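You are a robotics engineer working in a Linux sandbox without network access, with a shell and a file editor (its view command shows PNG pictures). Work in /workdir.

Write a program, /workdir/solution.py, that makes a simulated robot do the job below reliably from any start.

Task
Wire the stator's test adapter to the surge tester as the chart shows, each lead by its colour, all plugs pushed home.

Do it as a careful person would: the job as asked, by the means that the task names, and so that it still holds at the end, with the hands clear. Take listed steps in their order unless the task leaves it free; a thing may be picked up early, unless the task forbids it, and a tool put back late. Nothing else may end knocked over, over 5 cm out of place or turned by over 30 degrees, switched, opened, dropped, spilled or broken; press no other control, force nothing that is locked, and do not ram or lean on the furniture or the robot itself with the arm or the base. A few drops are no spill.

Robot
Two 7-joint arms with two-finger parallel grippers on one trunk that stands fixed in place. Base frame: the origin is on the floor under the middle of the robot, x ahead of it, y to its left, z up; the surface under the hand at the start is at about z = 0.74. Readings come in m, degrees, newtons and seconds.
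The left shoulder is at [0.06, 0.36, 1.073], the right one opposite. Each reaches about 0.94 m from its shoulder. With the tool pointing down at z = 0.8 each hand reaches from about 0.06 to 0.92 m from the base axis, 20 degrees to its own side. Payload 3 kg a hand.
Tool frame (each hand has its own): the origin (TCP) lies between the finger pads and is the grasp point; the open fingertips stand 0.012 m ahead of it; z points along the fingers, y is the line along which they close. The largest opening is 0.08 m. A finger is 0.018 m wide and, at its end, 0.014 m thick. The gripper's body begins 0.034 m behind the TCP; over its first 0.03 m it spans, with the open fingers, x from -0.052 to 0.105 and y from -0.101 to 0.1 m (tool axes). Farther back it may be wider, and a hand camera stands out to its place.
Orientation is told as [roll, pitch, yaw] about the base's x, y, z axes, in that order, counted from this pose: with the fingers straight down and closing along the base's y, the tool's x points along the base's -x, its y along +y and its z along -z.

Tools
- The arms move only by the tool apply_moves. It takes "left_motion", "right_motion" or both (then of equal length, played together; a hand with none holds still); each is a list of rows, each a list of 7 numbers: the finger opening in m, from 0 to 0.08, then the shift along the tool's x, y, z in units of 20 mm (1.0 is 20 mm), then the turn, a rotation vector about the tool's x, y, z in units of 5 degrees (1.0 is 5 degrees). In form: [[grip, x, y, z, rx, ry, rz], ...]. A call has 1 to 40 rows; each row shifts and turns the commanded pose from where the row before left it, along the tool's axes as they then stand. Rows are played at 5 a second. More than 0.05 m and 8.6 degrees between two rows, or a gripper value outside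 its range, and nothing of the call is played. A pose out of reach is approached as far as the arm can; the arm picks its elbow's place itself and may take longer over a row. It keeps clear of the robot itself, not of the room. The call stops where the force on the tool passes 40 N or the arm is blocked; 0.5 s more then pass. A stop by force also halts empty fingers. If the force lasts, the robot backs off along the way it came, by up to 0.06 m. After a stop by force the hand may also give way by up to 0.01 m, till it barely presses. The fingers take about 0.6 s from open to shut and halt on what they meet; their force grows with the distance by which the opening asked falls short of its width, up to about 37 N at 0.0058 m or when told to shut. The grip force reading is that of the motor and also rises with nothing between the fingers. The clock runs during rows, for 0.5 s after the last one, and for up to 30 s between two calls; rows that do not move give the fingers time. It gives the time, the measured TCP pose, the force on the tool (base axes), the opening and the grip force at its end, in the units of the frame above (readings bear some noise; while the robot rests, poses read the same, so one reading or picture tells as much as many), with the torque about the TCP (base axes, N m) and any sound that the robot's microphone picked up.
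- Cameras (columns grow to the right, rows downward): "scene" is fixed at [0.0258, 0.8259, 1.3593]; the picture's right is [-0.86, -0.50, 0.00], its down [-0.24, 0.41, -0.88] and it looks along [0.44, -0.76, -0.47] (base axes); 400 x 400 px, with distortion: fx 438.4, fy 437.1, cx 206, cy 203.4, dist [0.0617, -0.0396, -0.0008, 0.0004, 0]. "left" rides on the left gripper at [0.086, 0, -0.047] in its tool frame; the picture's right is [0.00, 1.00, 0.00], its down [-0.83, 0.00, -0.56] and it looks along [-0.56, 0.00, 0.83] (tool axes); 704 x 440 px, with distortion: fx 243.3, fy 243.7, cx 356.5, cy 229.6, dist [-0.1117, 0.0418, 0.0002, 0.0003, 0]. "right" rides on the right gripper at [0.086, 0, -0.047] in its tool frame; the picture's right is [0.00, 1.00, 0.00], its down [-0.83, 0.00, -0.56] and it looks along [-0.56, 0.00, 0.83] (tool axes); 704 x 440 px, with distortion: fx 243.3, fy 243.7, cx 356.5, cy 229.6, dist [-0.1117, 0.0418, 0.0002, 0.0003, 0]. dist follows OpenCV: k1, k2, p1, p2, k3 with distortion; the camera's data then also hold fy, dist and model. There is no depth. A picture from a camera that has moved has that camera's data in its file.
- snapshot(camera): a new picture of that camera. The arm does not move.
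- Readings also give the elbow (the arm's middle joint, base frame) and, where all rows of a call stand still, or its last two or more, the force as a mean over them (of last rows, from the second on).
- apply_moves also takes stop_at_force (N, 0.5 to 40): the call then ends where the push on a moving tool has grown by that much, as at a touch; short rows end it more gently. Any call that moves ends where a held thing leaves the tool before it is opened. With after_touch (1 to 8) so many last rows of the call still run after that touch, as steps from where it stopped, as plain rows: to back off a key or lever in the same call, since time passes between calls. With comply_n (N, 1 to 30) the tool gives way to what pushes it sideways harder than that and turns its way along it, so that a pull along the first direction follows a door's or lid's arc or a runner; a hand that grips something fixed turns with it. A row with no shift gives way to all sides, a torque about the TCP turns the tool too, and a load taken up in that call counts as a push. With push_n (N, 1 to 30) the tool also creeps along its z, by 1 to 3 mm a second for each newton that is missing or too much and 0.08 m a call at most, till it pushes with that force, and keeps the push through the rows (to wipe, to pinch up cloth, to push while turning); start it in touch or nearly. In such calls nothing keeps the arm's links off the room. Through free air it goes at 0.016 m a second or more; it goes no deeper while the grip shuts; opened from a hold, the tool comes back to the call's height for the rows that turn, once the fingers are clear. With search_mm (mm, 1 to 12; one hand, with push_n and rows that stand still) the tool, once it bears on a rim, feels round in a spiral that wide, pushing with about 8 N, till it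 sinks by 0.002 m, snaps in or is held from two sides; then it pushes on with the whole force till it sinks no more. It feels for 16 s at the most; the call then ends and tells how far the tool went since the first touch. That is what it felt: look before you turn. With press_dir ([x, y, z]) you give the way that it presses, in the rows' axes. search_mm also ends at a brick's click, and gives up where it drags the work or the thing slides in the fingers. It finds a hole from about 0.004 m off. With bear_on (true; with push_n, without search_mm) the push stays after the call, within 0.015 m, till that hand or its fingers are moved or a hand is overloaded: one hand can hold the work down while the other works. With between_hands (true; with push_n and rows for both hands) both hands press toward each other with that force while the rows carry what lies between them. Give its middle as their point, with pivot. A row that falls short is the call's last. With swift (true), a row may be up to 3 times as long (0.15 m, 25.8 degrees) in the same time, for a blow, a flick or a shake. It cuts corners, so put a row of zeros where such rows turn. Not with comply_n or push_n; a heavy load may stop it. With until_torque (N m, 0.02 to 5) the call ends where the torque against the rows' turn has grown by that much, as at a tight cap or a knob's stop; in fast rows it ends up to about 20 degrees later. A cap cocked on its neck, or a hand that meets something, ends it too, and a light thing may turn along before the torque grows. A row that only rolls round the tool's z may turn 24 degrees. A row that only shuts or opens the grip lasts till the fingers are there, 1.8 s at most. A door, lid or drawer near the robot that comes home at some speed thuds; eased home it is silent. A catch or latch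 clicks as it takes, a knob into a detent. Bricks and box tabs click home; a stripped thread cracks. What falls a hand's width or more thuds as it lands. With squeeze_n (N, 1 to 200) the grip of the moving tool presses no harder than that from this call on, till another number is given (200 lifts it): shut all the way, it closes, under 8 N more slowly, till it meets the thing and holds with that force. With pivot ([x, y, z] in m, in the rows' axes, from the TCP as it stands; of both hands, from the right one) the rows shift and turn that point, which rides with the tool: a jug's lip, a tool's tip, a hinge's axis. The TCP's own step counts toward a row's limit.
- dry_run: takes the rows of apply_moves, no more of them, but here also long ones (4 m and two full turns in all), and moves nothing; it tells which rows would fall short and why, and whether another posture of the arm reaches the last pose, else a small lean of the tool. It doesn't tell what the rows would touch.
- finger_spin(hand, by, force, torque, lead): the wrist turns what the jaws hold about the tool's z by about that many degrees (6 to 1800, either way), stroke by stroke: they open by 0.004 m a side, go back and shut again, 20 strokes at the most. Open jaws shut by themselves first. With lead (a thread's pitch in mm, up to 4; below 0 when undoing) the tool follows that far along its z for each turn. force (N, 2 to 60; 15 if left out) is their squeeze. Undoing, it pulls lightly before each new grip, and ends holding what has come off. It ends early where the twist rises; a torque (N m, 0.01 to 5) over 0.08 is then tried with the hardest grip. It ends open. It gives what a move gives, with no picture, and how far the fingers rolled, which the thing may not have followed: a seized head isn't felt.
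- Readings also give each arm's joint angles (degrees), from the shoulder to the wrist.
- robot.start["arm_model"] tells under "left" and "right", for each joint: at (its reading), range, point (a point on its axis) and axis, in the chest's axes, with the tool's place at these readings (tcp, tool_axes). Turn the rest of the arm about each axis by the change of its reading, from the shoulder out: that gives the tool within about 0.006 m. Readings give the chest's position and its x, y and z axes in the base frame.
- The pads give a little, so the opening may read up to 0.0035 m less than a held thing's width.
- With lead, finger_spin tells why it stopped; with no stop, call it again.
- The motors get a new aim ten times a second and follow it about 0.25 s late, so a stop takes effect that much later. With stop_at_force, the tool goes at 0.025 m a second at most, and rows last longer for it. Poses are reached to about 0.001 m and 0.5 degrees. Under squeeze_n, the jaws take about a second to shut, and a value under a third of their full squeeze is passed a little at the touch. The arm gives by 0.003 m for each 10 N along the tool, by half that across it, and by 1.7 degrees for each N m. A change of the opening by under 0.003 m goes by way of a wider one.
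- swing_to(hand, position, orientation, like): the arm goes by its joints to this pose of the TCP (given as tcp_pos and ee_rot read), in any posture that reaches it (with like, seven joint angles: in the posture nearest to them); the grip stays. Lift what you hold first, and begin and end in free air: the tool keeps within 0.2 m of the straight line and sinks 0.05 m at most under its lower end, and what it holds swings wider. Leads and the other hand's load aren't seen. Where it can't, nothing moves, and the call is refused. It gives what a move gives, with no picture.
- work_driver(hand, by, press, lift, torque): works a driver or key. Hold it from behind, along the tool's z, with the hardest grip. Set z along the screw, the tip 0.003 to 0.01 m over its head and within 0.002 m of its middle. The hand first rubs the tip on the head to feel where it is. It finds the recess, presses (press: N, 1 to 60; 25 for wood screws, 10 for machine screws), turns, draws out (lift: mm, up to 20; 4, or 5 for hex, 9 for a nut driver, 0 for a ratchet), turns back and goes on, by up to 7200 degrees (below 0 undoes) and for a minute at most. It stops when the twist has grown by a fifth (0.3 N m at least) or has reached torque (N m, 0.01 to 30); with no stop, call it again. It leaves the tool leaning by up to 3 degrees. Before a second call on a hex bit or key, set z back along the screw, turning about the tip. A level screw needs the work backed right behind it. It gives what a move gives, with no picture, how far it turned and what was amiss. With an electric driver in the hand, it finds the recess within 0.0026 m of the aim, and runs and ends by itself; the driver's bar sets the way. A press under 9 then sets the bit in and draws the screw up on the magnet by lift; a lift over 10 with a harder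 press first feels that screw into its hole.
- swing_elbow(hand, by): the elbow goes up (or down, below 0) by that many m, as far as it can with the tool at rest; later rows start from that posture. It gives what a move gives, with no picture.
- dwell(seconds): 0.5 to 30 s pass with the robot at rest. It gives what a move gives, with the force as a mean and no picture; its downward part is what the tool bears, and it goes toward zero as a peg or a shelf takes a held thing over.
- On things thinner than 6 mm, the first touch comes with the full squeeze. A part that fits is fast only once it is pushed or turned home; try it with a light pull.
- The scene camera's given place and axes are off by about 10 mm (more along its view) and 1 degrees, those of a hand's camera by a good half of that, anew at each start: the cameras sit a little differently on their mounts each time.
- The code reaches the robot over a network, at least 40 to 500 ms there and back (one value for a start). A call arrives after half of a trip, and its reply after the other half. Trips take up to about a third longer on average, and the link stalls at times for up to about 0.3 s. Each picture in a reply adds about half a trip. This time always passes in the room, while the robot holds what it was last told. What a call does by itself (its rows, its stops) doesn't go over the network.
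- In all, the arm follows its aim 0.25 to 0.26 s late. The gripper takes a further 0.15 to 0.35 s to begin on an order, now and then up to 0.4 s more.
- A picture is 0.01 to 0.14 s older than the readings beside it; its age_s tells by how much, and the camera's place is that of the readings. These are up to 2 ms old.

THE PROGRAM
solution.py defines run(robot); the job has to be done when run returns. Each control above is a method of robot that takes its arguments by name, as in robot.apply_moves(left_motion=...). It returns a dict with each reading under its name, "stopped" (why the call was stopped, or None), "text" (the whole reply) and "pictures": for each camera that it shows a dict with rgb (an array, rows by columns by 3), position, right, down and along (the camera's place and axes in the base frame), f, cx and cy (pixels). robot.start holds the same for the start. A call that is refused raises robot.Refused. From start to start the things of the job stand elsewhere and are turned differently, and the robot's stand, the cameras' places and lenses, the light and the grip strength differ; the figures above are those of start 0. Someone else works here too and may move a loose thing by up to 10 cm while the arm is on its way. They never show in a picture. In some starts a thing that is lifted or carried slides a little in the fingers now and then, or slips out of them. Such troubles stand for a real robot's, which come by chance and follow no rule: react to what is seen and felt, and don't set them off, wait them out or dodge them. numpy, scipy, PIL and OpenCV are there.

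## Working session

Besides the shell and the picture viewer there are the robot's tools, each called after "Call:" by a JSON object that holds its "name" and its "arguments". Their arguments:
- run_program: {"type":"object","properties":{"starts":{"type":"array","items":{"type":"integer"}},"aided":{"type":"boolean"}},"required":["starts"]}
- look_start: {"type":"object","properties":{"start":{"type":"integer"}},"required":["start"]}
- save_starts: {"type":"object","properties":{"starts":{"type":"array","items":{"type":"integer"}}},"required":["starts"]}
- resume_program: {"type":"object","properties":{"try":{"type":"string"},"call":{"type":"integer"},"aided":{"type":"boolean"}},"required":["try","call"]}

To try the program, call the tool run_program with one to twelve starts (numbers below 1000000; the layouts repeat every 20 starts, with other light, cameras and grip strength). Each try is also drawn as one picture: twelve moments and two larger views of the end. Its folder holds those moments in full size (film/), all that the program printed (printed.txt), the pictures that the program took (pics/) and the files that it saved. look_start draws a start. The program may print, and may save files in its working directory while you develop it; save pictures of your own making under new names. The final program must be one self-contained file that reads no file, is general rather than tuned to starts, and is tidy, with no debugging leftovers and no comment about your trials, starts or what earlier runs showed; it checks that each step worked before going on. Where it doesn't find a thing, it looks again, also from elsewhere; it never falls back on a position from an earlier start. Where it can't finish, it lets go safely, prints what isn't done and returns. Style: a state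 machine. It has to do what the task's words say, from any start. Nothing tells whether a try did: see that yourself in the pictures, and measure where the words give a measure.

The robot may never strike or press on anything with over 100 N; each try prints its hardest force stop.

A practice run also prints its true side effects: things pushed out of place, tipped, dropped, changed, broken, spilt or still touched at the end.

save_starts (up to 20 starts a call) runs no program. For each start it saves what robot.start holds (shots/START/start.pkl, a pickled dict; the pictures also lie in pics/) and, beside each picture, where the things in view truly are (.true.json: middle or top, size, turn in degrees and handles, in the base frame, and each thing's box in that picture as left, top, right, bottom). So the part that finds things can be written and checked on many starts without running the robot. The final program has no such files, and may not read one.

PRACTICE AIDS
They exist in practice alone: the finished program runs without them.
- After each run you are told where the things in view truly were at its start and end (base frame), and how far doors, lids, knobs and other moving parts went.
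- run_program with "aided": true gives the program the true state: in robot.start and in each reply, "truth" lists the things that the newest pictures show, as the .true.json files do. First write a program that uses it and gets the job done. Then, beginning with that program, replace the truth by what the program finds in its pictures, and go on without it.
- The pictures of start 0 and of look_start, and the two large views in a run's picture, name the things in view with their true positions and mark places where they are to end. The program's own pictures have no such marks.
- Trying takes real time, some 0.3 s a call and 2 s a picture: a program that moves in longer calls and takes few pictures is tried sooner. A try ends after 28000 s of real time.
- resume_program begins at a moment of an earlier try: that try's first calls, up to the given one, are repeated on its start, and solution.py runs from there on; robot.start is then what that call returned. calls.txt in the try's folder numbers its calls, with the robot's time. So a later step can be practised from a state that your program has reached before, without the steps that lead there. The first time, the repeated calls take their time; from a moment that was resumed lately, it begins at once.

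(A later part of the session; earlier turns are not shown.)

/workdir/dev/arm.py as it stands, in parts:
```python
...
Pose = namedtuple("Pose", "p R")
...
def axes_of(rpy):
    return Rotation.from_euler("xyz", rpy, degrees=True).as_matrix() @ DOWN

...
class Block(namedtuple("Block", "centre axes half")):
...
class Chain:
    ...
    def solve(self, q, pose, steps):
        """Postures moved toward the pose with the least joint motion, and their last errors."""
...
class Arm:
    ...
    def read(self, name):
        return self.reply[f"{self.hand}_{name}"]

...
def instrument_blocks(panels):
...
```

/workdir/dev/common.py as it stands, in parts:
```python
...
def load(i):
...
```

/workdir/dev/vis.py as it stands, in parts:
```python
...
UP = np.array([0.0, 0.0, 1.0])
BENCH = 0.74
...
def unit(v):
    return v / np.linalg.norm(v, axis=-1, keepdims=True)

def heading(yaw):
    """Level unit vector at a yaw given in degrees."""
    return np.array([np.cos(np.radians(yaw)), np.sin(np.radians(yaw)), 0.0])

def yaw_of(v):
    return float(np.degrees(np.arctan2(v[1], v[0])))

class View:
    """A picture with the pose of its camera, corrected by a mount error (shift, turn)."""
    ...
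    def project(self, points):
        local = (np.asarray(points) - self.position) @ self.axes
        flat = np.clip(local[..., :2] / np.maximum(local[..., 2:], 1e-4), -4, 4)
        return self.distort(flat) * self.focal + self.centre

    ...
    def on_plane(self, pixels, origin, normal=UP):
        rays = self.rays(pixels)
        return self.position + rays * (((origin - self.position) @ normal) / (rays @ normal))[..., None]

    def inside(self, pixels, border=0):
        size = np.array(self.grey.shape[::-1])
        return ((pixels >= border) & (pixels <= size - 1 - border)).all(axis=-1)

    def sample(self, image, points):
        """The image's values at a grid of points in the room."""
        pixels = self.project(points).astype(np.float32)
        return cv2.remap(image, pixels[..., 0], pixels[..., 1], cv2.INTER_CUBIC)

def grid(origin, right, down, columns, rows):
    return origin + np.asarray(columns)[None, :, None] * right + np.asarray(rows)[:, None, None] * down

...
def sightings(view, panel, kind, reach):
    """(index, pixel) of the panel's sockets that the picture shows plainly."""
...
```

View /workdir/v.png

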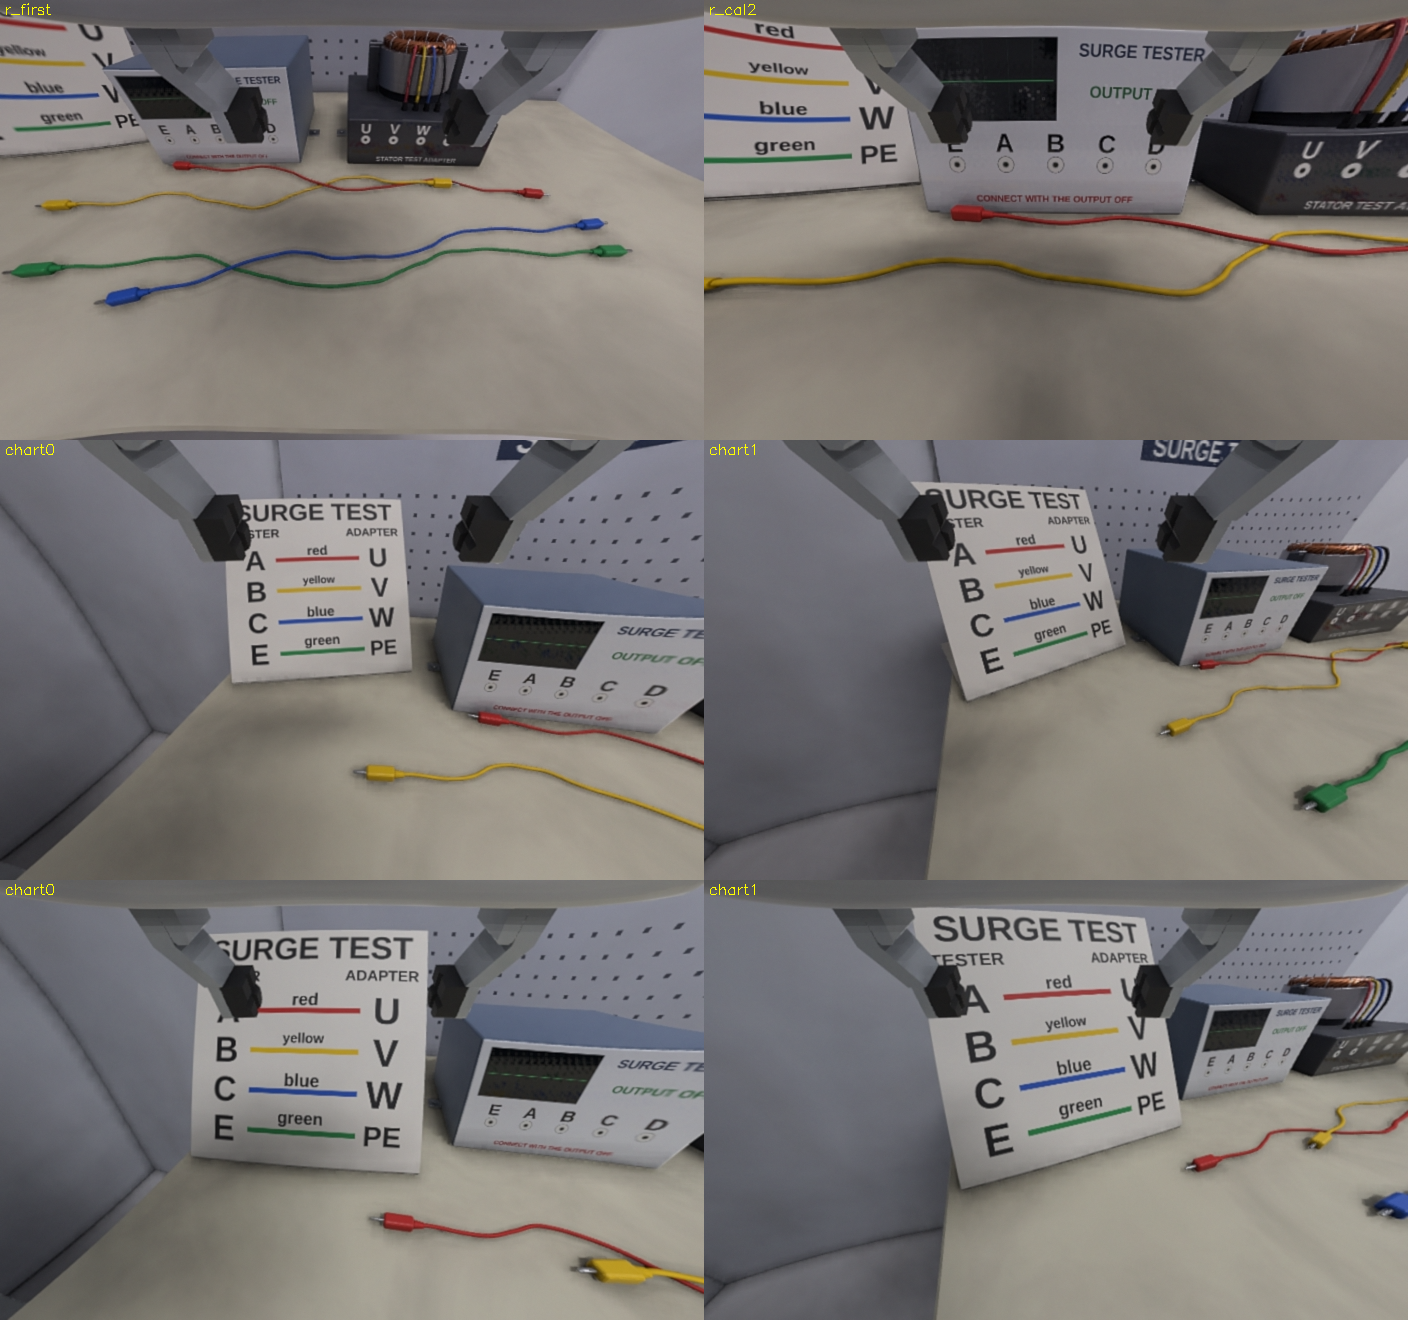

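```bash
cd /workdir && cat > dev/t10.py <<'E'
for f in('vis','arm','common'):exec(open(f'dev/{f}.py').read())
for i in range(20):
    s=pickle.load(open(f'shots/{i}/start.pkl','rb'))
    o=[]
    for h in('left','right'):
        p=s['pictures'][h];R=axes_of(s[h+'_ee_rot']);t=np.array(s[h+'_tcp_pos'])
        o+=[((np.array(p['position'])-t)@R).round(3),(np.array(p['along'])@R).round(2),round(p['f']),p['rgb'].shape[:2]]
    V,P,plugs,chart,cal,L=load(i)
    print(i,*o,s['chest position'],chart[0]['centre'],chart[0].get('yaw',chart[0].get('turn')))
print(chart)
E
python3 dev/t10.py
```

```text
0 [ 0.086 -0.    -0.048] [-0.56 -0.    0.83] 243 (440, 704) [ 0.086 -0.    -0.047] [-0.56 -0.    0.83] 243 (440, 704) [0.0001, 0.0, 1.0729] [0.617, 0.377, 0.873] -87.0
1 [ 0.086  0.    -0.048] [-0.56 -0.    0.83] 243 (440, 704) [ 0.085  0.    -0.047] [-0.56 -0.    0.83] 243 (440, 704) [0.0002, 0.0001, 1.0729] [0.786, 0.416, 0.873] -93.0Traceback (most recent call last):
  File "/workdir/dev/t10.py", line 9, in <module>
    print(i,*o,s['chest position'],chart[0]['centre'],chart[0].get('yaw',chart[0].get('turn')))
                                   ~~~~~^^^
IndexError: list index out of range
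```

```bash
cd /workdir && sed -i "s/chart\[0\]\['centre'\],chart\[0\].get('yaw',chart\[0\].get('turn'))/[(c['centre'],c.get('yaw',c.get('turn'))) for c in chart]/" dev/t10.py && python3 dev/t10.py
```

```text
0 [ 0.086 -0.    -0.048] [-0.56 -0.    0.83] 243 (440, 704) [ 0.086 -0.    -0.047] [-0.56 -0.    0.83] 243 (440, 704) [0.0001, 0.0, 1.0729] [([0.617, 0.377, 0.873], -87.0)]
1 [ 0.086  0.    -0.048] [-0.56 -0.    0.83] 243 (440, 704) [ 0.085  0.    -0.047] [-0.56 -0.    0.83] 243 (440, 704) [0.0002, 0.0001, 1.0729] [([0.786, 0.416, 0.873], -93.0)]
2 [ 0.085  0.    -0.046] [-0.56  0.    0.83] 243 (440, 704) [ 0.085  0.    -0.047] [-0.56  0.    0.83] 243 (440, 704) [-0.0, -0.0, 1.0732] []
3 [ 0.086 -0.    -0.048] [-0.56  0.    0.83] 243 (440, 704) [ 0.086 -0.    -0.047] [-0.56  0.    0.83] 243 (440, 704) [0.0001, 0.0002, 1.0732] [([0.694, 0.42, 0.873], -73.0)]
4 [ 0.086 -0.    -0.048] [-0.56  0.    0.83] 243 (440, 704) [ 0.086  0.001 -0.047] [-0.56 -0.    0.83] 243 (440, 704) [-0.0001, 0.0001, 1.0728] []
5 [ 0.086  0.001 -0.048] [-0.56 -0.    0.83] 243 (440, 704) [ 0.086  0.    -0.047] [-0.56 -0.    0.83] 243 (440, 704) [-0.0, -0.0, 1.073] [([0.711, 0.411, 0.873], -82.0)]
6 [ 0.086  0.    -0.048] [-0.56  0.    0.83] 243 (440, 704) [ 0.086  0.    -0.048] [-0.56  0.    0.83] 243 (440, 704) [0.0, -0.0001, 1.0729] [([0.627, 0.386, 0.873], -78.0)]
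7 [ 0.086 -0.    -0.048] [-0.56  0.    0.83] 243 (440, 704) [ 0.086  0.    -0.047] [-0.56  0.    0.83] 243 (440, 704) [-0.0001, -0.0002, 1.073] [([0.732, 0.339, 0.873], -83.0)]
8 [ 0.085  0.    -0.048] [-0.56  0.    0.83] 243 (440, 704) [ 0.087 -0.    -0.047] [-0.56  0.    0.83] 243 (440, 704) [0.0001, -0.0, 1.0729] []
9 [ 0.086  0.    -0.048] [-0.56  0.    0.83] 243 (440, 704) [ 0.083  0.    -0.043] [-0.56  0.    0.83] 243 (440, 704) [0.0001, 0.0001, 1.073] [([0.638, 0.415, 0.873], -76.0)]
10 [ 0.086 -0.001 -0.048] [-0.56  0.    0.83] 243 (440, 704) [ 0.086 -0.    -0.047] [-0.56  0.    0.83] 243 (440, 704) [0.0, 0.0, 1.073] []
11 [ 0.086  0.    -0.048] [-0.56  0.    0.83] 243 (440, 704) [ 0.086  0.    -0.047] [-0.56  0.    0.83] 243 (440, 704) [-0.0001, 0.0001, 1.0732] [([0.673, 0.405, 0.873], -66.0)]
12 [ 0.086  0.    -0.048] [-0.56  0.    0.83] 243 (440, 704) [ 0.086 -0.    -0.047] [-0.56  0.    0.83] 243 (440, 704) [-0.0001, -0.0, 1.073] [([0.745, 0.411, 0.873], -81.0)]
13 [ 0.086  0.    -0.048] [-0.56 -0.    0.83] 243 (440, 704) [ 0.085 -0.    -0.047] [-0.56 -0.    0.83] 243 (440, 704) [-0.0001, 0.0, 1.0729] []
14 [ 0.086 -0.    -0.048] [-0.56 -0.    0.83] 243 (440, 704) [ 0.086 -0.    -0.047] [-0.56 -0.    0.83] 243 (440, 704) [-0.0, -0.0, 1.073] [([0.724, 0.414, 0.873], -82.0)]
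15 [ 0.086 -0.    -0.048] [-0.56 -0.    0.83] 243 (440, 704) [ 0.086 -0.    -0.047] [-0.56 -0.    0.83] 243 (440, 704) [-0.0001, 0.0001, 1.073] []
16 [ 0.086  0.    -0.048] [-0.56  0.    0.83] 243 (440, 704) [ 0.086 -0.    -0.047] [-0.56 -0.    0.83] 243 (440, 704) [-0.0002, 0.0001, 1.0731] []
17 [ 0.086  0.    -0.048] [-0.56  0.    0.83] 243 (440, 704) [ 0.086  0.    -0.048] [-0.56  0.    0.83] 243 (440, 704) [0.0, 0.0, 1.0731] []
18 [ 0.086 -0.    -0.048] [-0.56 -0.    0.83] 243 (440, 704) [ 0.084 -0.    -0.046] [-0.56 -0.    0.83] 243 (440, 704) [0.0, 0.0, 1.073] [([0.703, 0.462, 0.873], -74.0)]
19 [ 0.086 -0.    -0.048] [-0.56  0.    0.83] 243 (440, 704) [ 0.086 -0.    -0.047] [-0.56  0.    0.83] 243 (440, 704) [0.0001, -0.0, 1.073] [([0.747, 0.394, 0.873], -83.0)]
[{'name': 'wiring chart', 'centre': [0.747, 0.394, 0.873], 'size': [0.3, 0.193, 0.265], 'yaw': -83.0, 'tilt': 0, 'foot_top_z': [0.74, 1.005], 'box': [618, 239, 991, 491]}]
```

```bash
cd /workdir && cat > dev/t11.py <<'E'
for f in('vis','arm','common'):exec(open(f'dev/{f}.py').read())
import collections
S=collections.defaultdict(list)
for i in range(20):
    V,P,plugs,chart,cal,L=load(i)
    for n in('l_over','r_over','l_cal2','r_cal3'):
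        v=V[n];rgb=v.rgb.astype(np.float32)+1
        sat=1-rgb.min(2)/rgb.max(2)
        w=np.median((rgb/rgb.mean(2,keepdims=True))[(sat<.35)&(v.grey>60)],axis=0)
        hsv=cv2.cvtColor(rgb/w/255,cv2.COLOR_RGB2HSV)
        S['w'].append(w)
        for col,c,yaw in plugs:
            px=v.project(c-0.002*heading(yaw))
            if v.inside(px,10) and (c-v.position)@v.axes[:,2]>.05:
                h=hsv[int(round(px[1])),int(round(px[0]))].copy();h[0]=(h[0]+40)%360-40;S[col].append(h)
        b=v.sample(hsv,grid(P['tester'].centre*[1,1,0]+UP*.74,heading(180),heading(-90),np.arange(.02,.3,.005),np.arange(-.1,.3,.005)))
        b=b[b[...,2]>0.05];S['bench'].append(np.percentile(b,[50],axis=0)[0])
        px=v.project(P['tester'].centre+[.03,0,.11])
        if v.inside(px,3) and n=='l_over':S['top'].append(hsv[int(px[1]),int(px[0])])
for k,x in S.items():print(k,len(x));print(np.percentile(np.array(x),[0,5,50,95,100],axis=0).T.round(2))
E
python3 dev/t11.py
```

```text
w 80
[[0.9  0.99 1.04 1.08 1.09]
 [1.   1.   1.01 1.03 1.03]
 [0.9  0.91 0.95 1.   1.06]]
red 101
[[-5.12 -3.64 -2.   -0.03  1.81]
 [ 0.53  0.61  0.68  0.73  0.75]
 [ 0.27  0.34  0.57  0.71  0.8 ]]
yellow 85
[[45.6  46.78 48.06 48.59 49.01]
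 [ 0.63  0.7   0.77  0.83  0.9 ]
 [ 0.28  0.51  0.69  0.84  0.93]]
blue 75
[[223.53 223.94 224.82 225.97 227.09]
 [  0.64   0.67   0.74   0.77   0.8 ]
 [  0.43   0.5    0.67   0.82   0.98]]
green 59
[[142.72 144.85 145.88 148.49 148.91]
 [  0.17   0.47   0.59   0.64   0.64]
 [  0.33   0.41   0.47   0.59   0.64]]
bench 80
[[ 46.72  48.66  58.25  86.07 109.  ]
 [  0.01   0.01   0.01   0.02   0.02]
 [  0.43   0.51   0.62   0.74   0.86]]
top 18
[[220.15 220.85 221.96 227.76 228.42]
 [  0.13   0.13   0.38   0.4    0.4 ]
 [  0.38   0.38   0.49   0.56   0.72]]
```

```bash
cd /workdir && cat > dev/t12.py <<'E'
for f in('vis','arm','common'):exec(open(f'dev/{f}.py').read())
C=[]
for i in range(20):
    V,P,plugs,chart,cal,L=load(i)
    for n,v in V.items():
        for col,c,yaw in plugs:
            px=v.project(c);d=np.linalg.norm(c-v.position)
            if v.inside(px,60) and (c-v.position)@v.axes[:,2]>.05:
                C.append((d,i,n,cv2.resize(cv2.getRectSubPix(v.rgb,(110,70),tuple(px.astype(np.float32)))[::-1,::-1,::-1],None,fx=3,fy=3,interpolation=cv2.INTER_CUBIC)))
C.sort(key=lambda x:x[0]);print([(round(x[0],3),x[1],x[2]) for x in C[:12]])
cv2.imwrite('v.png',np.vstack([np.hstack([x[3] for x in C[k:k+4]]) for k in(0,4,8)]))
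E
python3 dev/t12.py
```

```text
[(np.float64(0.098), 2, 'l_cal2'), (np.float64(0.118), 2, 'r_cal2'), (np.float64(0.13), 8, 'l_cal2'), (np.float64(0.131), 8, 'r_cal2'), (np.float64(0.133), 12, 'l_cal2'), (np.float64(0.14), 12, 'r_cal2'), (np.float64(0.153), 4, 'l_cal2'), (np.float64(0.156), 4, 'r_cal2'), (np.float64(0.166), 15, 'r_cal2'), (np.float64(0.167), 3, 'r_cal2'), (np.float64(0.168), 15, 'l_cal2'), (np.float64(0.173), 3, 'l_cal2')]
```

View /workdir/v.png

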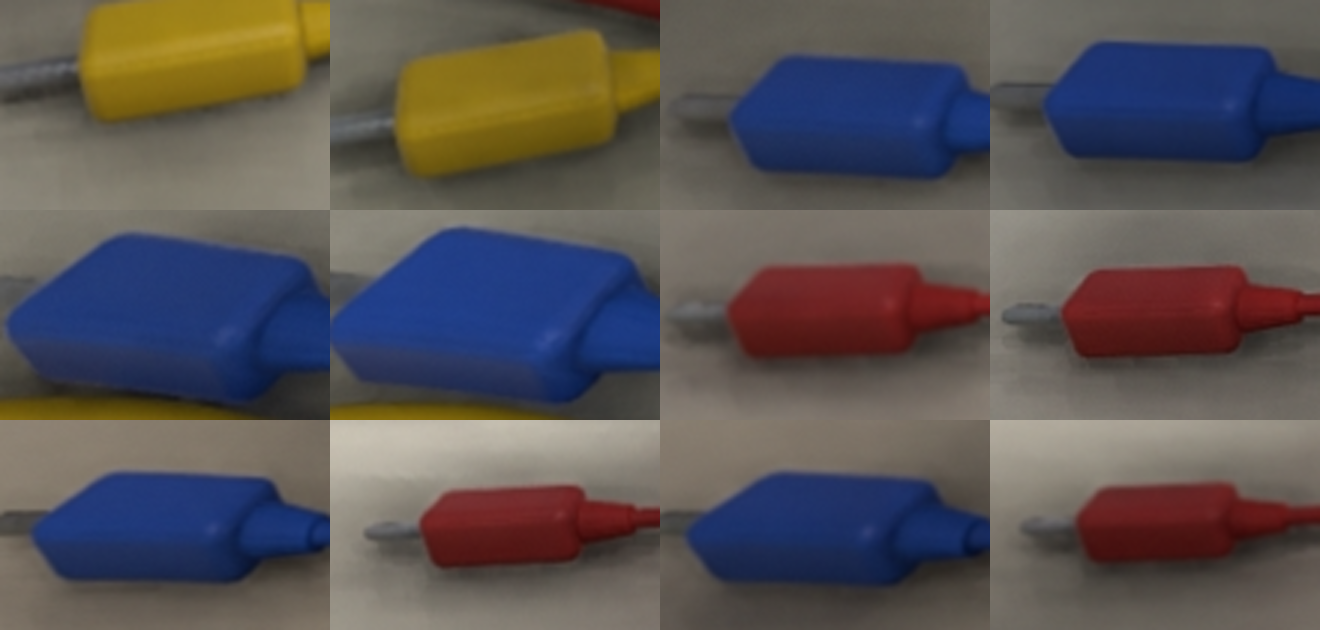

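```bash
cd /workdir && cat > dev/plug.py <<'E'
HUES = {"red": 358.0, "yellow": 48.0, "green": 146.0, "blue": 225.0}
HALF = 0.0065

def tints(view):
    """For each lead colour, how much of each pixel has it (0 to 1)."""
    rgb = view.rgb.astype(np.float32) + 4
    plain = (rgb.min(axis=2) > 0.65 * rgb.max(axis=2)) & (view.grey > 0.5 * np.median(view.grey))
    rgb /= np.median(rgb[plain] / rgb[plain].mean(axis=1, keepdims=True), axis=0)
    hue, saturation, _ = cv2.split(cv2.cvtColor(rgb, cv2.COLOR_RGB2HSV))
    out = {}
    for colour, middle in HUES.items():
        alike = np.clip(2.5 - abs((hue - middle + 180) % 360 - 180) / 10, 0, 1)
        out[colour] = (alike * np.clip((saturation / SAT[colour] - LO) / (HI - LO), 0, 1)).astype(np.float32)
    return out
SAT={"red":.66,"yellow":.75,"green":.57,"blue":.71};LO,HI=.25,.9

def ring(x, radius):
    angles = np.arange(8) * np.pi / 4
    return np.column_stack([np.full(8, x), radius * np.cos(angles), radius * np.sin(angles)])

def parts(L=.028,w=.0065,c=.0013,r0=.0043,r1=.003,l=.012):
    corners = np.array([[x, y, z] for x in (-1, 1) for y in (-1, 1) for z in (-1, 1)])
    body = np.vstack([corners * (np.array([L / 2, w, w]) - c * (1 - axis)) for axis in np.eye(3)]) - [L / 2, 0, 0]
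    return [body, np.vstack([ring(-L, r0), ring(-L - l, r1)]), np.vstack([ring(-L - l, .002), ring(-L - l-.008, .002)])]
PARTS=parts()

def plug_axes(yaw, pitch=0.0):
    return Rotation.from_euler("yz", [-pitch, yaw], degrees=True).as_matrix()

def outline_distance(view, pose, pixels, PARTS):
    """Distance of the pixels from the outline of a plug, below 0 inside it."""
    out = []
    for part in PARTS:
        hull = cv2.convexHull(view.project(pose.p + part @ pose.R.T).astype(np.float32), returnPoints=False)[:, 0]
        corners = view.project(pose.p + part[hull] @ pose.R.T)
        normals = unit((np.roll(corners, -1, axis=0) - corners) @ [[0, -1], [1, 0]] + 1e-12)
        out.append((pixels @ normals.T - (corners * normals).sum(axis=1)).max(axis=1))
    return np.min(out, axis=0)

def window(view, colour, pose, margin=0.007):
    """Pixels around a plug that no other colour covers, and their tints."""
    scale = view.focal[0] / np.linalg.norm(pose.p - view.position)
    corners = view.project(pose.p + np.vstack(PARTS) @ pose.R.T)
    size = np.array(view.grey.shape[::-1])
    low = np.clip(corners.min(axis=0) - margin * scale - 2, 0, size).astype(int)
    high = np.clip(corners.max(axis=0) + margin * scale + 2, 0, size).astype(int)
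    step = 1 + int(scale / 2000)
    pixels = np.mgrid[low[0]:high[0]:step, low[1]:high[1]:step].reshape(2, -1).T
    pixels = pixels[outline_distance(view, pose, pixels, PARTS[:2]) < margin * scale + 2]
    pixels = pixels[sum(t[pixels[:, 1], pixels[:, 0]] for c, t in view.tints.items() if c != colour) < 0.3]
    return pixels, view.tints[colour][pixels[:, 1], pixels[:, 0]]

def shade(d,blur=2.2):
    return 0.5-0.5*np.tanh(2*d/blur)
E
cat > dev/t13.py <<'E'
for f in('vis','arm','common','plug'):exec(open(f'dev/{f}.py').read())
D0=np.array([.028,.0065,.0013,.0043,.003,.012]);out=[]
for i in range(20):
    V,P,plugs,chart,cal,L=load(i)
    V={n:v for n,v in V.items() if n[0]=='r'}
    for v in V.values():v.tints=tints(v)
    for col,c,yaw in plugs:
        pose=Pose(c+.013*heading(yaw),plug_axes(yaw))
        vs=[v for v in V.values() if v.inside(v.project(c),50) and (c-v.position)@v.axes[:,2]>.05 and np.linalg.norm(c-v.position)<.3]
        vs=[(v,*window(v,col,pose)) for v in vs];vs=[w for w in vs if w[2].sum()>60]
        if len(vs)<3:continue
        def res(x):
            p=Pose(pose.p+x[:3]*.001,plug_axes(yaw+x[3]));PP=parts(*(D0+x[4:]*.001))
            return np.concatenate([shade(outline_distance(v,p,px,PP))-t for v,px,t in vs]+[x[4:]*.1])
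        f=least_squares(res,np.zeros(10),loss='soft_l1',f_scale=.2,diff_step=None,max_nfev=15)
        out.append([*(f.x[:3]@pose.R),f.x[3],*(D0*1000+f.x[4:]),np.sqrt(np.mean(res(f.x)**2))])
out=np.array(out);print(len(out));print(np.percentile(out,[10,50,90],axis=0).round(2))
E
time python3 dev/t13.py
```

```text
15
[[-1.19 -0.79 -0.31 -1.09 28.71  5.9   1.18  4.87  1.9  11.22  0.05]
 [-0.38 -0.21  0.04  0.39 29.03  6.06  1.84  5.03  2.15 12.82  0.06]
 [ 0.26  0.35  0.7   1.5  30.    6.27  2.11  5.17  2.6  14.55  0.08]]
real	0m17.959s
user	0m24.650s
sys	0m0.258s
```

```bash
cd /workdir && cat > dev/plug.py <<'E'
LEAD_COLOURS = {"red": (358, 0.66), "yellow": (48, 0.75), "green": (146, 0.57), "blue": (225, 0.71)}
HALF, BODY, PIN = 0.0065, 0.03, 0.014
CELL = 0.002
MAP = grid(np.zeros(3), heading(90), heading(0), np.arange(-0.85, 0.85, CELL), np.arange(0.14, 0.9, CELL))
Plug = namedtuple("Plug", "colour p yaw misfit")

def tints(view):
    """For each lead colour, how much of each pixel has it (0 to 1)."""
    rgb = view.rgb.astype(np.float32) + 4
    plain = (rgb.min(axis=2) > 0.65 * rgb.max(axis=2)) & (view.grey > 0.5 * np.median(view.grey))
    rgb /= np.median(rgb[plain] / rgb[plain].mean(axis=1, keepdims=True), axis=0)
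    hue, saturation, _ = cv2.split(cv2.cvtColor(rgb, cv2.COLOR_RGB2HSV))
    out = {}
    for colour, (middle, full) in LEAD_COLOURS.items():
        alike = np.clip(2.5 - abs((hue - middle + 180) % 360 - 180) / 10, 0, 1)
        out[colour] = alike * np.clip((saturation / full - 0.2) / 0.65, 0, 1)
    return out

def plug_parts():
    """Corners of the body, the sleeve and a stub of cable; the origin is at the root of the pin."""
    def ring(x, radius):
        angles = np.arange(8) * np.pi / 4
        return np.column_stack([np.full(8, x), radius * np.cos(angles), radius * np.sin(angles)])
    signs = np.array([[x, y, z] for x in (-1, 1) for y in (-1, 1) for z in (-1, 1)])
    body = np.vstack([signs * ([BODY / 2, HALF, HALF] - 0.002 * (1 - axis)) for axis in np.eye(3)])
    return [body - [BODY / 2, 0, 0], np.vstack([ring(-BODY, 0.0052), ring(-0.042, 0.0026)]),
            np.vstack([ring(-0.042, 0.002), ring(-0.05, 0.002)])]

PLUG_PARTS = plug_parts()

def lying(position, yaw, pitch=0.0):
    return Pose(position, Rotation.from_euler("yz", [-pitch, yaw], degrees=True).as_matrix())

def outline_distance(view, pose, pixels, parts=PLUG_PARTS):
    """Distance of the pixels from the outline of a plug, below 0 inside it."""
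    out = []
    for part in parts:
        corners = view.project(pose.p + part @ pose.R.T)
        corners = corners[cv2.convexHull(corners.astype(np.float32), returnPoints=False)[:, 0]]
        normals = unit((np.roll(corners, -1, axis=0) - corners) @ [[0, -1], [1, 0]] + 1e-12)
        out.append((pixels @ normals.T - (corners * normals).sum(axis=1)).max(axis=1))
    return np.min(out, axis=0)

def window(view, colour, pose):
    """Pixels around a plug that no other colour covers, and their tints."""
    scale = view.focal[0] / np.linalg.norm(pose.p - view.position)
    margin = 0.005 * scale + 2
    corners = view.project(pose.p + np.vstack(PLUG_PARTS) @ pose.R.T)
    size = np.array(view.grey.shape[::-1])
    low = np.clip(corners.min(axis=0) - margin, 0, size).astype(int)
    high = np.clip(corners.max(axis=0) + margin, 0, size).astype(int)
    step = 1 + int(scale / 2000)
    pixels = np.mgrid[low[0]:high[0]:step, low[1]:high[1]:step].reshape(2, -1).T
    pixels = pixels[outline_distance(view, pose, pixels, PLUG_PARTS[:2]) < margin]
    pixels = pixels[sum(t[pixels[:, 1], pixels[:, 0]] for c, t in view.tints.items() if c != colour) < 0.3]
    return pixels, view.tints[colour][pixels[:, 1], pixels[:, 0]]

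def fit_plug(views, colour, place, spread):
    """The numbers for which place(numbers) best explains the pictures, and the share left unexplained."""
    x, misfit = np.zeros(len(spread)), 1.0
    for blur in (3.5, 2.2):
        seen = [(view, *window(view, colour, place(x))) for view in views]
        area = sum(tint.sum() for _, _, tint in seen)
        if area < 20:
            return x, 1.0
        def misses(x):
            pose = place(x)
            return np.concatenate([0.5 - 0.5 * np.tanh(2 * (outline_distance(view, pose, pixels) + 0.25) / blur) - tint
                                   for view, pixels, tint in seen] + [0.3 * x / spread])
        x = least_squares(lambda y: misses(y - 100), x + 100, diff_step=1e-4, loss="soft_l1", f_scale=0.3,
                          xtol=2e-4, max_nfev=15).x - 100
        misfit = float((misses(x)[:-len(x)] ** 2).sum() / area)
    return x, misfit

def fit_on_bench(view, colour, position, yaw):
    def place(x):
        turned = yaw + 2 * x[2]
        middle = position - BODY / 2 * heading(yaw) + [0.001 * x[0], 0.001 * x[1], 0]
        return lying(middle + BODY / 2 * heading(turned), turned)
    x, misfit = fit_plug([view], colour, place, np.full(3, 10.0))
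    return Plug(colour, place(x).p, yaw_of(place(x).R[:, 0]), misfit)

def hides(block, eye, points):
    """Whether the block stands between the eye and each point."""
    start, way = (eye - block.centre) @ block.axes, (points - eye) @ block.axes + 1e-12
    a, b = (-block.half - start) / way, (block.half - start) / way
    near, far = np.minimum(a, b).max(axis=-1), np.maximum(a, b).min(axis=-1)
    return (near < far) & (near < 1) & (far > 0)

def bench_map(view, blocks):
    """For each colour, its tint on the cells of the bench that the picture shows from above."""
    points = MAP + UP * (BENCH + 0.005)
    rays = unit(points - view.position)
    shown = (rays[..., 2] < -0.45) & (rays @ view.axes[:, 2] > 0.4)
    out = {}
    for colour, tint in view.tints.items():
        out[colour] = np.clip(view.sample(tint, points), 0, 1) * shown
        some = out[colour] > 0.1
        out[colour][some] *= ~np.any([hides(block, view.position, points[some]) for block in blocks], axis=0)
    return out

def find_plugs(view, maps):
    """The plugs that lie on the bench in a picture."""
    plugs = []
    for colour, tint in maps.items():
        thick = cv2.GaussianBlur(tint, (0, 0), 0.005 / CELL)
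        peaks = np.argwhere((thick > 0.55) & (thick == cv2.dilate(thick, np.ones((17, 17)))))
        for row, column in sorted(peaks, key=lambda peak: -thick[tuple(peak)])[:5]:
            near = (np.linalg.norm(MAP - MAP[row, column], axis=2) < 0.024) & (thick > 0.75 * thick[row, column])
            middle = MAP[near].mean(axis=0) + UP * (BENCH + HALF)
            axis = yaw_of(np.linalg.svd(MAP[near] - MAP[near].mean(axis=0), full_matrices=False)[2][0])
            fits = []
            for turn in (0, 180, 90, 270):
                if turn in (0, 180) or min(fit.misfit for fit in fits) > 0.06:
                    fits.append(fit_on_bench(view, colour, middle + BODY / 2 * heading(axis + turn), axis + turn))
            plugs.append(min(fits, key=lambda fit: fit.misfit)._replace(misfit=sorted(f.misfit for f in fits)[:2]))
    return plugs
E
cat > dev/t14.py <<'E'
for f in('vis','arm','common','plug'):exec(open(f'dev/{f}.py').read())
good=[];bad=[];t0=time.time();n=0
for i in range(20):
    V,P,plugs,chart,cal,L=load(i)
    s=pickle.load(open(f'shots/{i}/start.pkl','rb'))
    vs={'lo':V['l_over'],'ro':V['r_over'],'ls':View(s['pictures']['left'],cal['l'][0]),'rs':View(s['pictures']['right'],cal['r'][0])}
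    B=instrument_blocks(P);hit={}
    for k,v in vs.items():
        v.tints=tints(v);n+=1
        for p in find_plugs(v,bench_map(v,B)):
            e=[(np.linalg.norm(p.p-.013*heading(p.yaw)-c),j) for j,(col,c,y) in enumerate(plugs) if col==p.colour]
            d,j=min(e) if e else (1,0)
            dy=(p.yaw-plugs[j][2]+180)%360-180
            if d<.02: 
                good.append([d*1000,abs(dy),*p.misfit,p.misfit[1]/p.misfit[0]]);hit.setdefault(j,[]).append(k)
                if abs(dy)>12 or p.misfit[0]>.08:print('odd',i,k,p,round(d,3),round(dy))
            else: bad.append(p.misfit[0]);(p.misfit[0]<.2) and print('false',i,k,p.colour,p.p,np.round(p.misfit,3))
    for j,pl in enumerate(plugs):
        if j not in hit or not any(k[1]=='o' for k in hit[j]):print('missed',i,pl,hit.get(j))
print(len(good),np.percentile(good,[0,50,90,99,100],axis=0));print(len(bad),np.sort(bad)[:20],(time.time()-t0)/n)
E
time python3 dev/t14.py
```

```text
false 0 ls red [0.7463 0.6583 0.7465] [0.193 0.199]
false 1 ls yellow [0.8451 0.5081 0.7465] [0.165 0.255]
false 1 ls yellow [0.8476 0.5189 0.7465] [0.187 0.19 ]
odd 1 ls Plug(colour='green', p=array([0.4991, 0.3571, 0.7465]), yaw=87.25106883708146, misfit=[0.1385748579590344, 0.3223229771823618]) 0.003 2
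odd 2 lo Plug(colour='green', p=array([0.3816, 0.0694, 0.7465]), yaw=98.30505489839663, misfit=[0.08616694868141903, 0.32428045307597364]) 0.008 1
false 2 ls red [0.8542 0.5245 0.7465] [0.186 0.238]
false 2 ls yellow [ 0.6632 -0.5924  0.7465] [0.018 0.068]
odd 2 ls Plug(colour='green', p=array([0.3807, 0.0679, 0.7465]), yaw=97.35329624909735, misfit=[0.09449139691603405, 0.24074517250475255]) 0.006 1
false 3 ls red [0.8365 0.5526 0.7465] [0.16 0.24]
false 4 ls red [0.6958 0.5397 0.7465] [0.155 0.224]
odd 4 ls Plug(colour='green', p=array([0.4402, 0.1372, 0.7465]), yaw=89.75360379505207, misfit=[0.14241788304102013, 0.25795955118857095]) 0.001 2
false 5 ls red [0.8468 0.688  0.7465] [0.186 0.202]
false 5 ls yellow [0.7568 0.5988 0.7465] [0.191 0.243]
false 6 ls red [0.7462 0.5051 0.7465] [0.199 0.237]
false 9 lo yellow [0.781  0.6118 0.7465] [0.16  0.213]
false 9 ls red [0.7394 0.6054 0.7465] [0.19  0.256]
odd 9 rs Plug(colour='green', p=array([ 0.3896, -0.5164,  0.7465]), yaw=-87.54262077214528, misfit=[0.08377722949190741, 0.17975567759872638]) 0.003 0
odd 10 ls Plug(colour='green', p=array([0.4621, 0.2306, 0.7465]), yaw=96.8174476800898, misfit=[0.08953756904551645, 0.26775194236738653]) 0.002 0
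false 11 ls red [0.7475 0.6415 0.7465] [0.171 0.178]
false 11 ls red [0.8122 0.4942 0.7465] [0.138 0.239]
false 12 ls yellow [0.8416 0.485  0.7465] [0.181 0.258]
false 13 ls red [0.7386 0.6259 0.7465] [0.132 0.144]
false 13 ls red [0.7455 0.6099 0.7465] [0.194 0.22 ]
odd 13 ls Plug(colour='green', p=array([ 0.4187, -0.4223,  0.7465]), yaw=-87.13102649200366, misfit=[0.09095104285429026, 0.14593242736574108]) 0.002 -2
false 14 ls red [0.8407 0.7173 0.7465] [0.184 0.185]
odd 15 ls Plug(colour='green', p=array([0.422 , 0.286 , 0.7465]), yaw=87.43716541325387, misfit=[0.15078922076094853, 0.19297741947965408]) 0.002 2
false 18 ls red [0.8265 0.4985 0.7465] [0.126 0.265]
false 18 ls red [0.793  0.618  0.7465] [0.133 0.259]
false 18 ls red [0.7909 0.6266 0.7465] [0.177 0.204]
false 18 ls yellow [0.7162 0.5914 0.7465] [0.197 0.272]
odd 18 ls Plug(colour='green', p=array([ 0.5499, -0.3316,  0.7465]), yaw=-81.63844095086458, misfit=[0.17086102344973061, 0.2456295930585139]) 0.003 -1
387 [[ 0.5026  0.0151  0.0063  0.0468  1.0004]
 [ 1.2111  0.9055  0.0227  0.1815  7.3924]
 [ 3.1899  2.1577  0.0438  0.2158 12.4257]
 [ 6.4714  3.2823  0.1007  0.2589 19.3618]
 [19.9047  5.5273  0.1709  0.3243 26.1959]]
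221 [0.0182 0.1258 0.1321 0.1329 0.1376 0.1552 0.1596 0.1599 0.1653 0.1712 0.1773 0.1815 0.1845 0.1857 0.1863 0.1873 0.1898 0.1913 0.193  0.194 ] 0.8528192847967148
real	1m8.807s
user	1m8.393s
sys	0m0.830s
```

```bash
cd /workdir && sed -i 's/"green": (146, 0.57)/"green": (146, 0.52)/' dev/plug.py && cat > dev/chart.py <<'E'
def stripes(view):
    """(colour, rays to the left and right end) of each straight, roughly level stripe of a lead colour."""
    out = []
    for colour, tint in view.tints.items():
        count, labels, stats, _ = cv2.connectedComponentsWithStats((tint > 0.45).astype(np.uint8))
        for label in np.nonzero(stats[1:, cv2.CC_STAT_AREA] > 60)[0] + 1:
            pixels = np.argwhere(labels == label)[:, ::-1].astype(float)
            middle = pixels.mean(axis=0)
            axes = np.linalg.svd(pixels - middle, full_matrices=False)[2]
            along, across = ((pixels - middle) @ axes.T).T
            if 8 < np.ptp(along) / (3.5 * across.std() + 1e-6) < 30 and abs(axes[0, 0]) > 0.7:
                ends = middle + np.outer([along.min(), along.max()], axes[0])
                out.append((colour, ends[np.argsort(-ends[:, 0])]))
    return out
E
cat > dev/t15.py <<'E'
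for f in('vis','arm','common','plug','chart'):exec(open(f'dev/{f}.py').read())
for i in (0,1,3,5,6,7,12,14,18):
    V,P,plugs,chart,cal,L=load(i)
    S={}
    for n in('chart0','chart1'):
        v=V[n];v.tints=tints(v)
        S[n]={c:e for c,e in stripes(v) if v.rays(e)[:,2].min()>-.65}
    c=np.array(chart[0]['centre']);ax=np.column_stack([heading(chart[0]['yaw']+90),heading(chart[0]['yaw']),UP]);o=[]
    for col in('red','yellow','blue','green'):
        if col in S['chart0'] and col in S['chart1']:
            for k in(0,1):
                A=np.zeros((3,3));b=np.zeros(3)
                for n in S:
                    r=V[n].rays(S[n][col][k]);M=np.eye(3)-np.outer(r,r);A+=M;b+=M@V[n].position
                o.append(col[0]+str((((np.linalg.solve(A,b)-c*[1,1,0]-UP*.74)@ax)*1000).round().astype(int)))
    print(i,*o)
E
python3 dev/t15.py
```

```text
0 r[  0 -69 176] r[  3  68 176] y[-25 -69 131] y[-23  69 131] b[-50 -68  86] b[-49  68  87]
1 r[ -1 -66 174] r[  5  70 173] y[-25 -65 130] y[-23  70 129] b[-49 -66  85] b[-50  69  85] g[-77 -64  42] g[-74  70  41]
3 r[  0 -69 175] r[  4  68 174] y[-24 -68 130] y[-24  68 130] b[-409 -220  252] b[-363 -198  236] g[-76 -68  42] g[-75  67  41]
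5 r[  1 -70 173] r[  4  67 174] y[-25 -69 129] y[-26  66 131] b[-49 -68  84] b[-47  67  84] g[-77 -68  40] g[-72  69  40]
6 r[  2 -69 175] r[  2  67 176] y[-25 -70 131] y[-25  67 132] b[-49 -68  86] b[-48  68  87] g[-75 -69  42] g[-75  67  43]
7 r[  0 -68 175] r[  1  69 175] y[-24 -69 130] y[-24  68 130] b[1204 1289  541] b[198 550 349] g[-76 -69  42] g[-75  68  41]
12 r[  4 -68 174] r[  4  67 174] y[-25 -68 130] y[-25  67 131] b[-48 -68  85] b[-48  68  86] g[-74 -67  41] g[-73  68  41]
14 r[  2 -67 176] r[  1  68 176] y[-22 -67 131] y[-21  69 131] b[-501 -113  254] b[-469 -130  243] g[-74 -66  43] g[-75  68  44]
18 r[  1 -69 175] r[  1  68 175] y[-24 -70 130] y[-24  68 131] b[-50 -69  86] b[-52  67  87] g[-75 -69  42] g[-76  68  42]
```

```bash
cd /workdir && cat >> dev/chart.py <<'E'

class Chart:
    """The sloping face of the wiring chart, with its four rows from the top down."""

    def __init__(self, foot, yaw):
        self.foot, self.yaw = np.array([foot[0], foot[1], BENCH]), float(yaw)
        self.right, self.slope = heading(yaw - 90), 0.866 * UP + 0.5 * heading(yaw)
        self.rows = self.foot + (0.202 - 0.0513 * np.arange(4))[:, None] * self.slope
        self.bars = self.rows[:, None] + np.outer([-0.068, 0.068], self.right)
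        behind = np.cross(self.slope, self.right)
        self.block = Block(self.foot + 0.153 * self.slope + 0.04 * behind,
                           np.column_stack([behind, self.right, self.slope]), np.array([0.042, 0.152, 0.156]))

def find_chart(view):
    """The chart and the colours of its rows, or None."""
    found = stripes(view)
    for bars in itertools.product(*([bar for bar in found if bar[0] == colour] for colour in LEAD_COLOURS)):
        bars = sorted(bars, key=lambda bar: bar[1][:, 1].mean(), reverse=True)
        ends = np.array([bar[1] for bar in bars])
        left, right = view.on_plane(ends[-1], UP * (BENCH + 0.042))
        fit = least_squares(lambda x: (view.project(Chart(x[:2], x[2]).bars) - ends).ravel(),
                            [*(left + right)[:2] / 2, yaw_of(right - left) + 90], x_scale=[0.01, 0.01, 2], max_nfev=20)
        if abs(fit.fun).max() < 4:
            return Chart(fit.x[:2], fit.x[2]), [bar[0] for bar in bars]
    return None

def glyph(patch):
    """The dark print in a patch, cut to its bounds and scaled, for comparing one label with another."""
    ink, paper = np.percentile(patch, [4, 75])
    dark = np.clip((paper - patch) / max(paper - ink, 1e-6), 0, 1).astype(np.float32)
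    count, labels, stats, _ = cv2.connectedComponentsWithStats((dark > 0.5).astype(np.uint8))
    tall = [i for i in range(1, count) if stats[i, cv2.CC_STAT_HEIGHT] > 0.4 * len(patch)]
    if not tall:
        return np.zeros(24 * 24)
    x, y, width, height = cv2.boundingRect(np.isin(labels, tall).astype(np.uint8))
    cut = cv2.resize(dark[y:y + height, x:x + width], (24, 24), interpolation=cv2.INTER_AREA)
    cut = cv2.GaussianBlur(cut, (0, 0), 1.2).ravel()
    return unit(cut - cut.mean() + 1e-9)

def socket_labels(panel, kind, views):
    """The print above each socket of a panel, from pictures that show all of them."""
    sign = 1 if kind == "tester" else -1
    across, down = np.arange(-0.019, 0.019, 0.0005), np.arange(-0.03, -0.009, 0.0005)
    return np.array([glyph(sign * np.median([view.sample(view.grey / view.grey.mean(), grid(
        socket, panel.right, -UP, across, down)) for view in views], axis=0)) for socket in panel.sockets])

def read_chart(view, chart, colours, labels):
    """{(colour, instrument): index of the socket}, or None where a label is not plain."""
    wiring, across, down = {}, np.arange(-0.034, 0.034, 0.0008), np.arange(-0.022, 0.022, 0.0008)
    for colour, row in zip(colours, chart.rows):
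        for kind, side in (("tester", -0.109), ("adapter", 0.109)):
            printed = glyph(view.sample(view.grey, grid(row + side * chart.right, chart.right, -chart.slope, across, down)))
            likeness = labels[kind] @ printed
            second, best = np.sort(likeness)[-2:]
            STAT.append((best,best-second))
            wiring[colour, kind] = int(np.argmax(likeness))
    return wiring
E
cat > dev/t16.py <<'E'
import itertools
for f in('vis','arm','common','plug','chart'):exec(open(f'dev/{f}.py').read())
rows=[]
for i in range(20):
    V,P,plugs,chart,cal,L=load(i)
    lab={}
    for k in P:
        vs=[v for n,v in V.items() if 'cal' in n and len(sightings(v,P[k],k,.003))==5]
        lab[k]=socket_labels(P[k],k,vs) if vs else None;print(len(vs),end=' ')
    if any(x is None for x in lab.values()):print();continue
    for n in('chart0','chart1','l_first'):
        v=V[n];v.tints=tints(v);f=find_chart(v);STAT=[]
        if f:
            c,cols=f;w=read_chart(v,c,cols,lab);print(n,c.foot[:2].round(3),round(c.yaw),''.join(map(str,w.values())),np.min(STAT,axis=0).round(2),end=' | ')
            if n=='chart0' and len(rows)<4:
                rows.append(np.hstack([v.sample(v.grey,grid(c.foot,c.right,c.slope,np.arange(-.17,.17,.001),np.arange(.33,-.02,-.001)))]))
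        else:print(n,'none',end=' | ')
    print()
cv2.imwrite('v.png',np.hstack(rows))
E
python3 dev/t16.py
```

```text
3 6 chart0 [0.519 0.371] 4 10213204 [0.9  0.34] | chart1 [0.519 0.371] 3 10213204 [0.3  0.14] | l_first [0.517 0.372] 3 01020224 [0. 0.] | 
2 5 chart0 [0.685 0.419] -3 10223204 [0.24 0.04] | chart1 [0.685 0.418] -2 10223204 [0.27 0.02] | l_first none | 
3 2 chart0 none | chart1 none | l_first none | 
3 6 chart0 [0.598 0.391] 17 10213204 [0.62 0.27] | chart1 [0.599 0.391] 17 10213204 [0.66 0.23] | l_first none | 
3 6 chart0 [0.55  0.262] 21 30213204 [0.12 0.06] | chart1 [0.55  0.261] 21 20213204 [0.05 0.  ] | l_first none | 
3 6 chart0 [0.61  0.395] 9 00213204 [0.13 0.  ] | chart1 [0.611 0.397] 9 10213204 [0.27 0.05] | l_first none | 
3 6 chart0 [0.531 0.366] 13 10213204 [0.85 0.33] | chart1 [0.53  0.366] 12 13213204 [0.25 0.01] | l_first none | 
2 6 chart0 [0.632 0.327] 7 13213204 [0.43 0.3 ] | chart1 [0.633 0.328] 6 43213204 [0.26 0.01] | l_first none | 
1 5 chart0 [0.697 0.305] 19 23213204 [0.26 0.09] | chart1 [0.693 0.308] 20 13213204 [0.25 0.11] | l_first none | 
3 6 chart0 [0.542 0.39 ] 15 00213204 [0.29 0.05] | chart1 [0.541 0.391] 14 10213204 [0.15 0.14] | l_first none | 
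2 6 chart0 [0.723 0.388] 17 43213204 [0.25 0.02] | chart1 [0.722 0.389] 18 43213204 [0.31 0.09] | l_first none | 
2 4 chart0 [0.577 0.362] 24 20213204 [0.29 0.  ] | chart1 [0.575 0.365] 24 20213204 [0.47 0.09] | l_first none | 
3 6 chart0 [0.648 0.395] 9 20213204 [0.3  0.06] | chart1 [0.647 0.395] 10 20413204 [0.03 0.  ] | l_first none | 
2 6 chart0 [0.543 0.386] 15 10203204 [0.06 0.01] | chart1 [0.543 0.387] 15 40203204 [0.21 0.02] | l_first none | 
2 6 chart0 [0.629 0.4  ] 8 00213204 [0.21 0.07] | chart1 [0.629 0.399] 8 20213204 [0.42 0.06] | l_first none | 
1 5 chart0 [0.682 0.388] 12 13213204 [0.43 0.04] | chart1 [0.682 0.386] 13 23213204 [0.42 0.07] | l_first none | 
1 6 chart0 [0.551 0.472] 15 00213204 [0.13 0.04] | chart1 [0.552 0.471] 16 30213204 [0.23 0.01] | l_first none | 
7 2 chart0 [0.751 0.279] 13 10213204 [0.94 0.31] | chart1 [0.751 0.279] 13 40213204 [0.2  0.06] | l_first none | 
3 6 chart0 [0.607 0.435] 16 00213204 [0.24 0.11] | chart1 [0.607 0.436] 16 10213204 [0.16 0.15] | l_first none | 
2 3 chart0 [0.642 0.377] 8 23213204 [0.41 0.04] | chart1 [0.639 0.38 ] 9 23213204 [0.4  0.08] | l_first none | [ WARN:0@11.868] global loadsave.cpp:1063 imwrite_ Unsupported depth image for selected encoder is fallbacked to CV_8U.
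```

View /workdir/v.png

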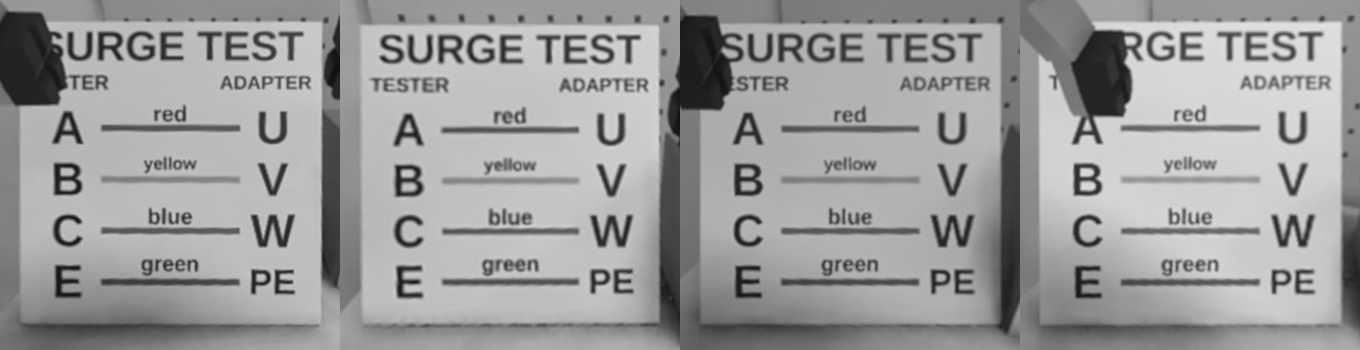

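```bash
cd /workdir && sed -i 's/0\.109/0.102/g; s/np.arange(-0.034, 0.034, 0.0008)/np.arange(-0.029, 0.029, 0.0008)/' dev/chart.py && cat > dev/t17.py <<'E'
import itertools
for f in('vis','arm','common','plug','chart'):exec(open(f'dev/{f}.py').read())
rows=[]
g0=glyph
def glyph(p):
    r=g0(p);q=cv2.resize(p,(64,48));G.append(np.vstack([(q-q.min())/np.ptp(q)*255,cv2.resize((r.reshape(24,24)-r.min())/(np.ptp(r)+1e-9)*255,(64,48))]));return r
for i in (1,4,7,8,13,16):
    V,P,plugs,chart,cal,L=load(i);G=[]
    lab={k:socket_labels(P[k],k,[v for n,v in V.items() if 'cal' in n and len(sightings(v,P[k],k,.003))==5]) for k in('tester','adapter')}
    v=V['chart0'];v.tints=tints(v);STAT=[];read_chart(v,*find_chart(v),lab);rows.append(np.hstack(G))
cv2.imwrite('v.png',np.vstack(rows).astype(np.uint8))
E
python3 dev/t17.py
```

```text
(no output)
```

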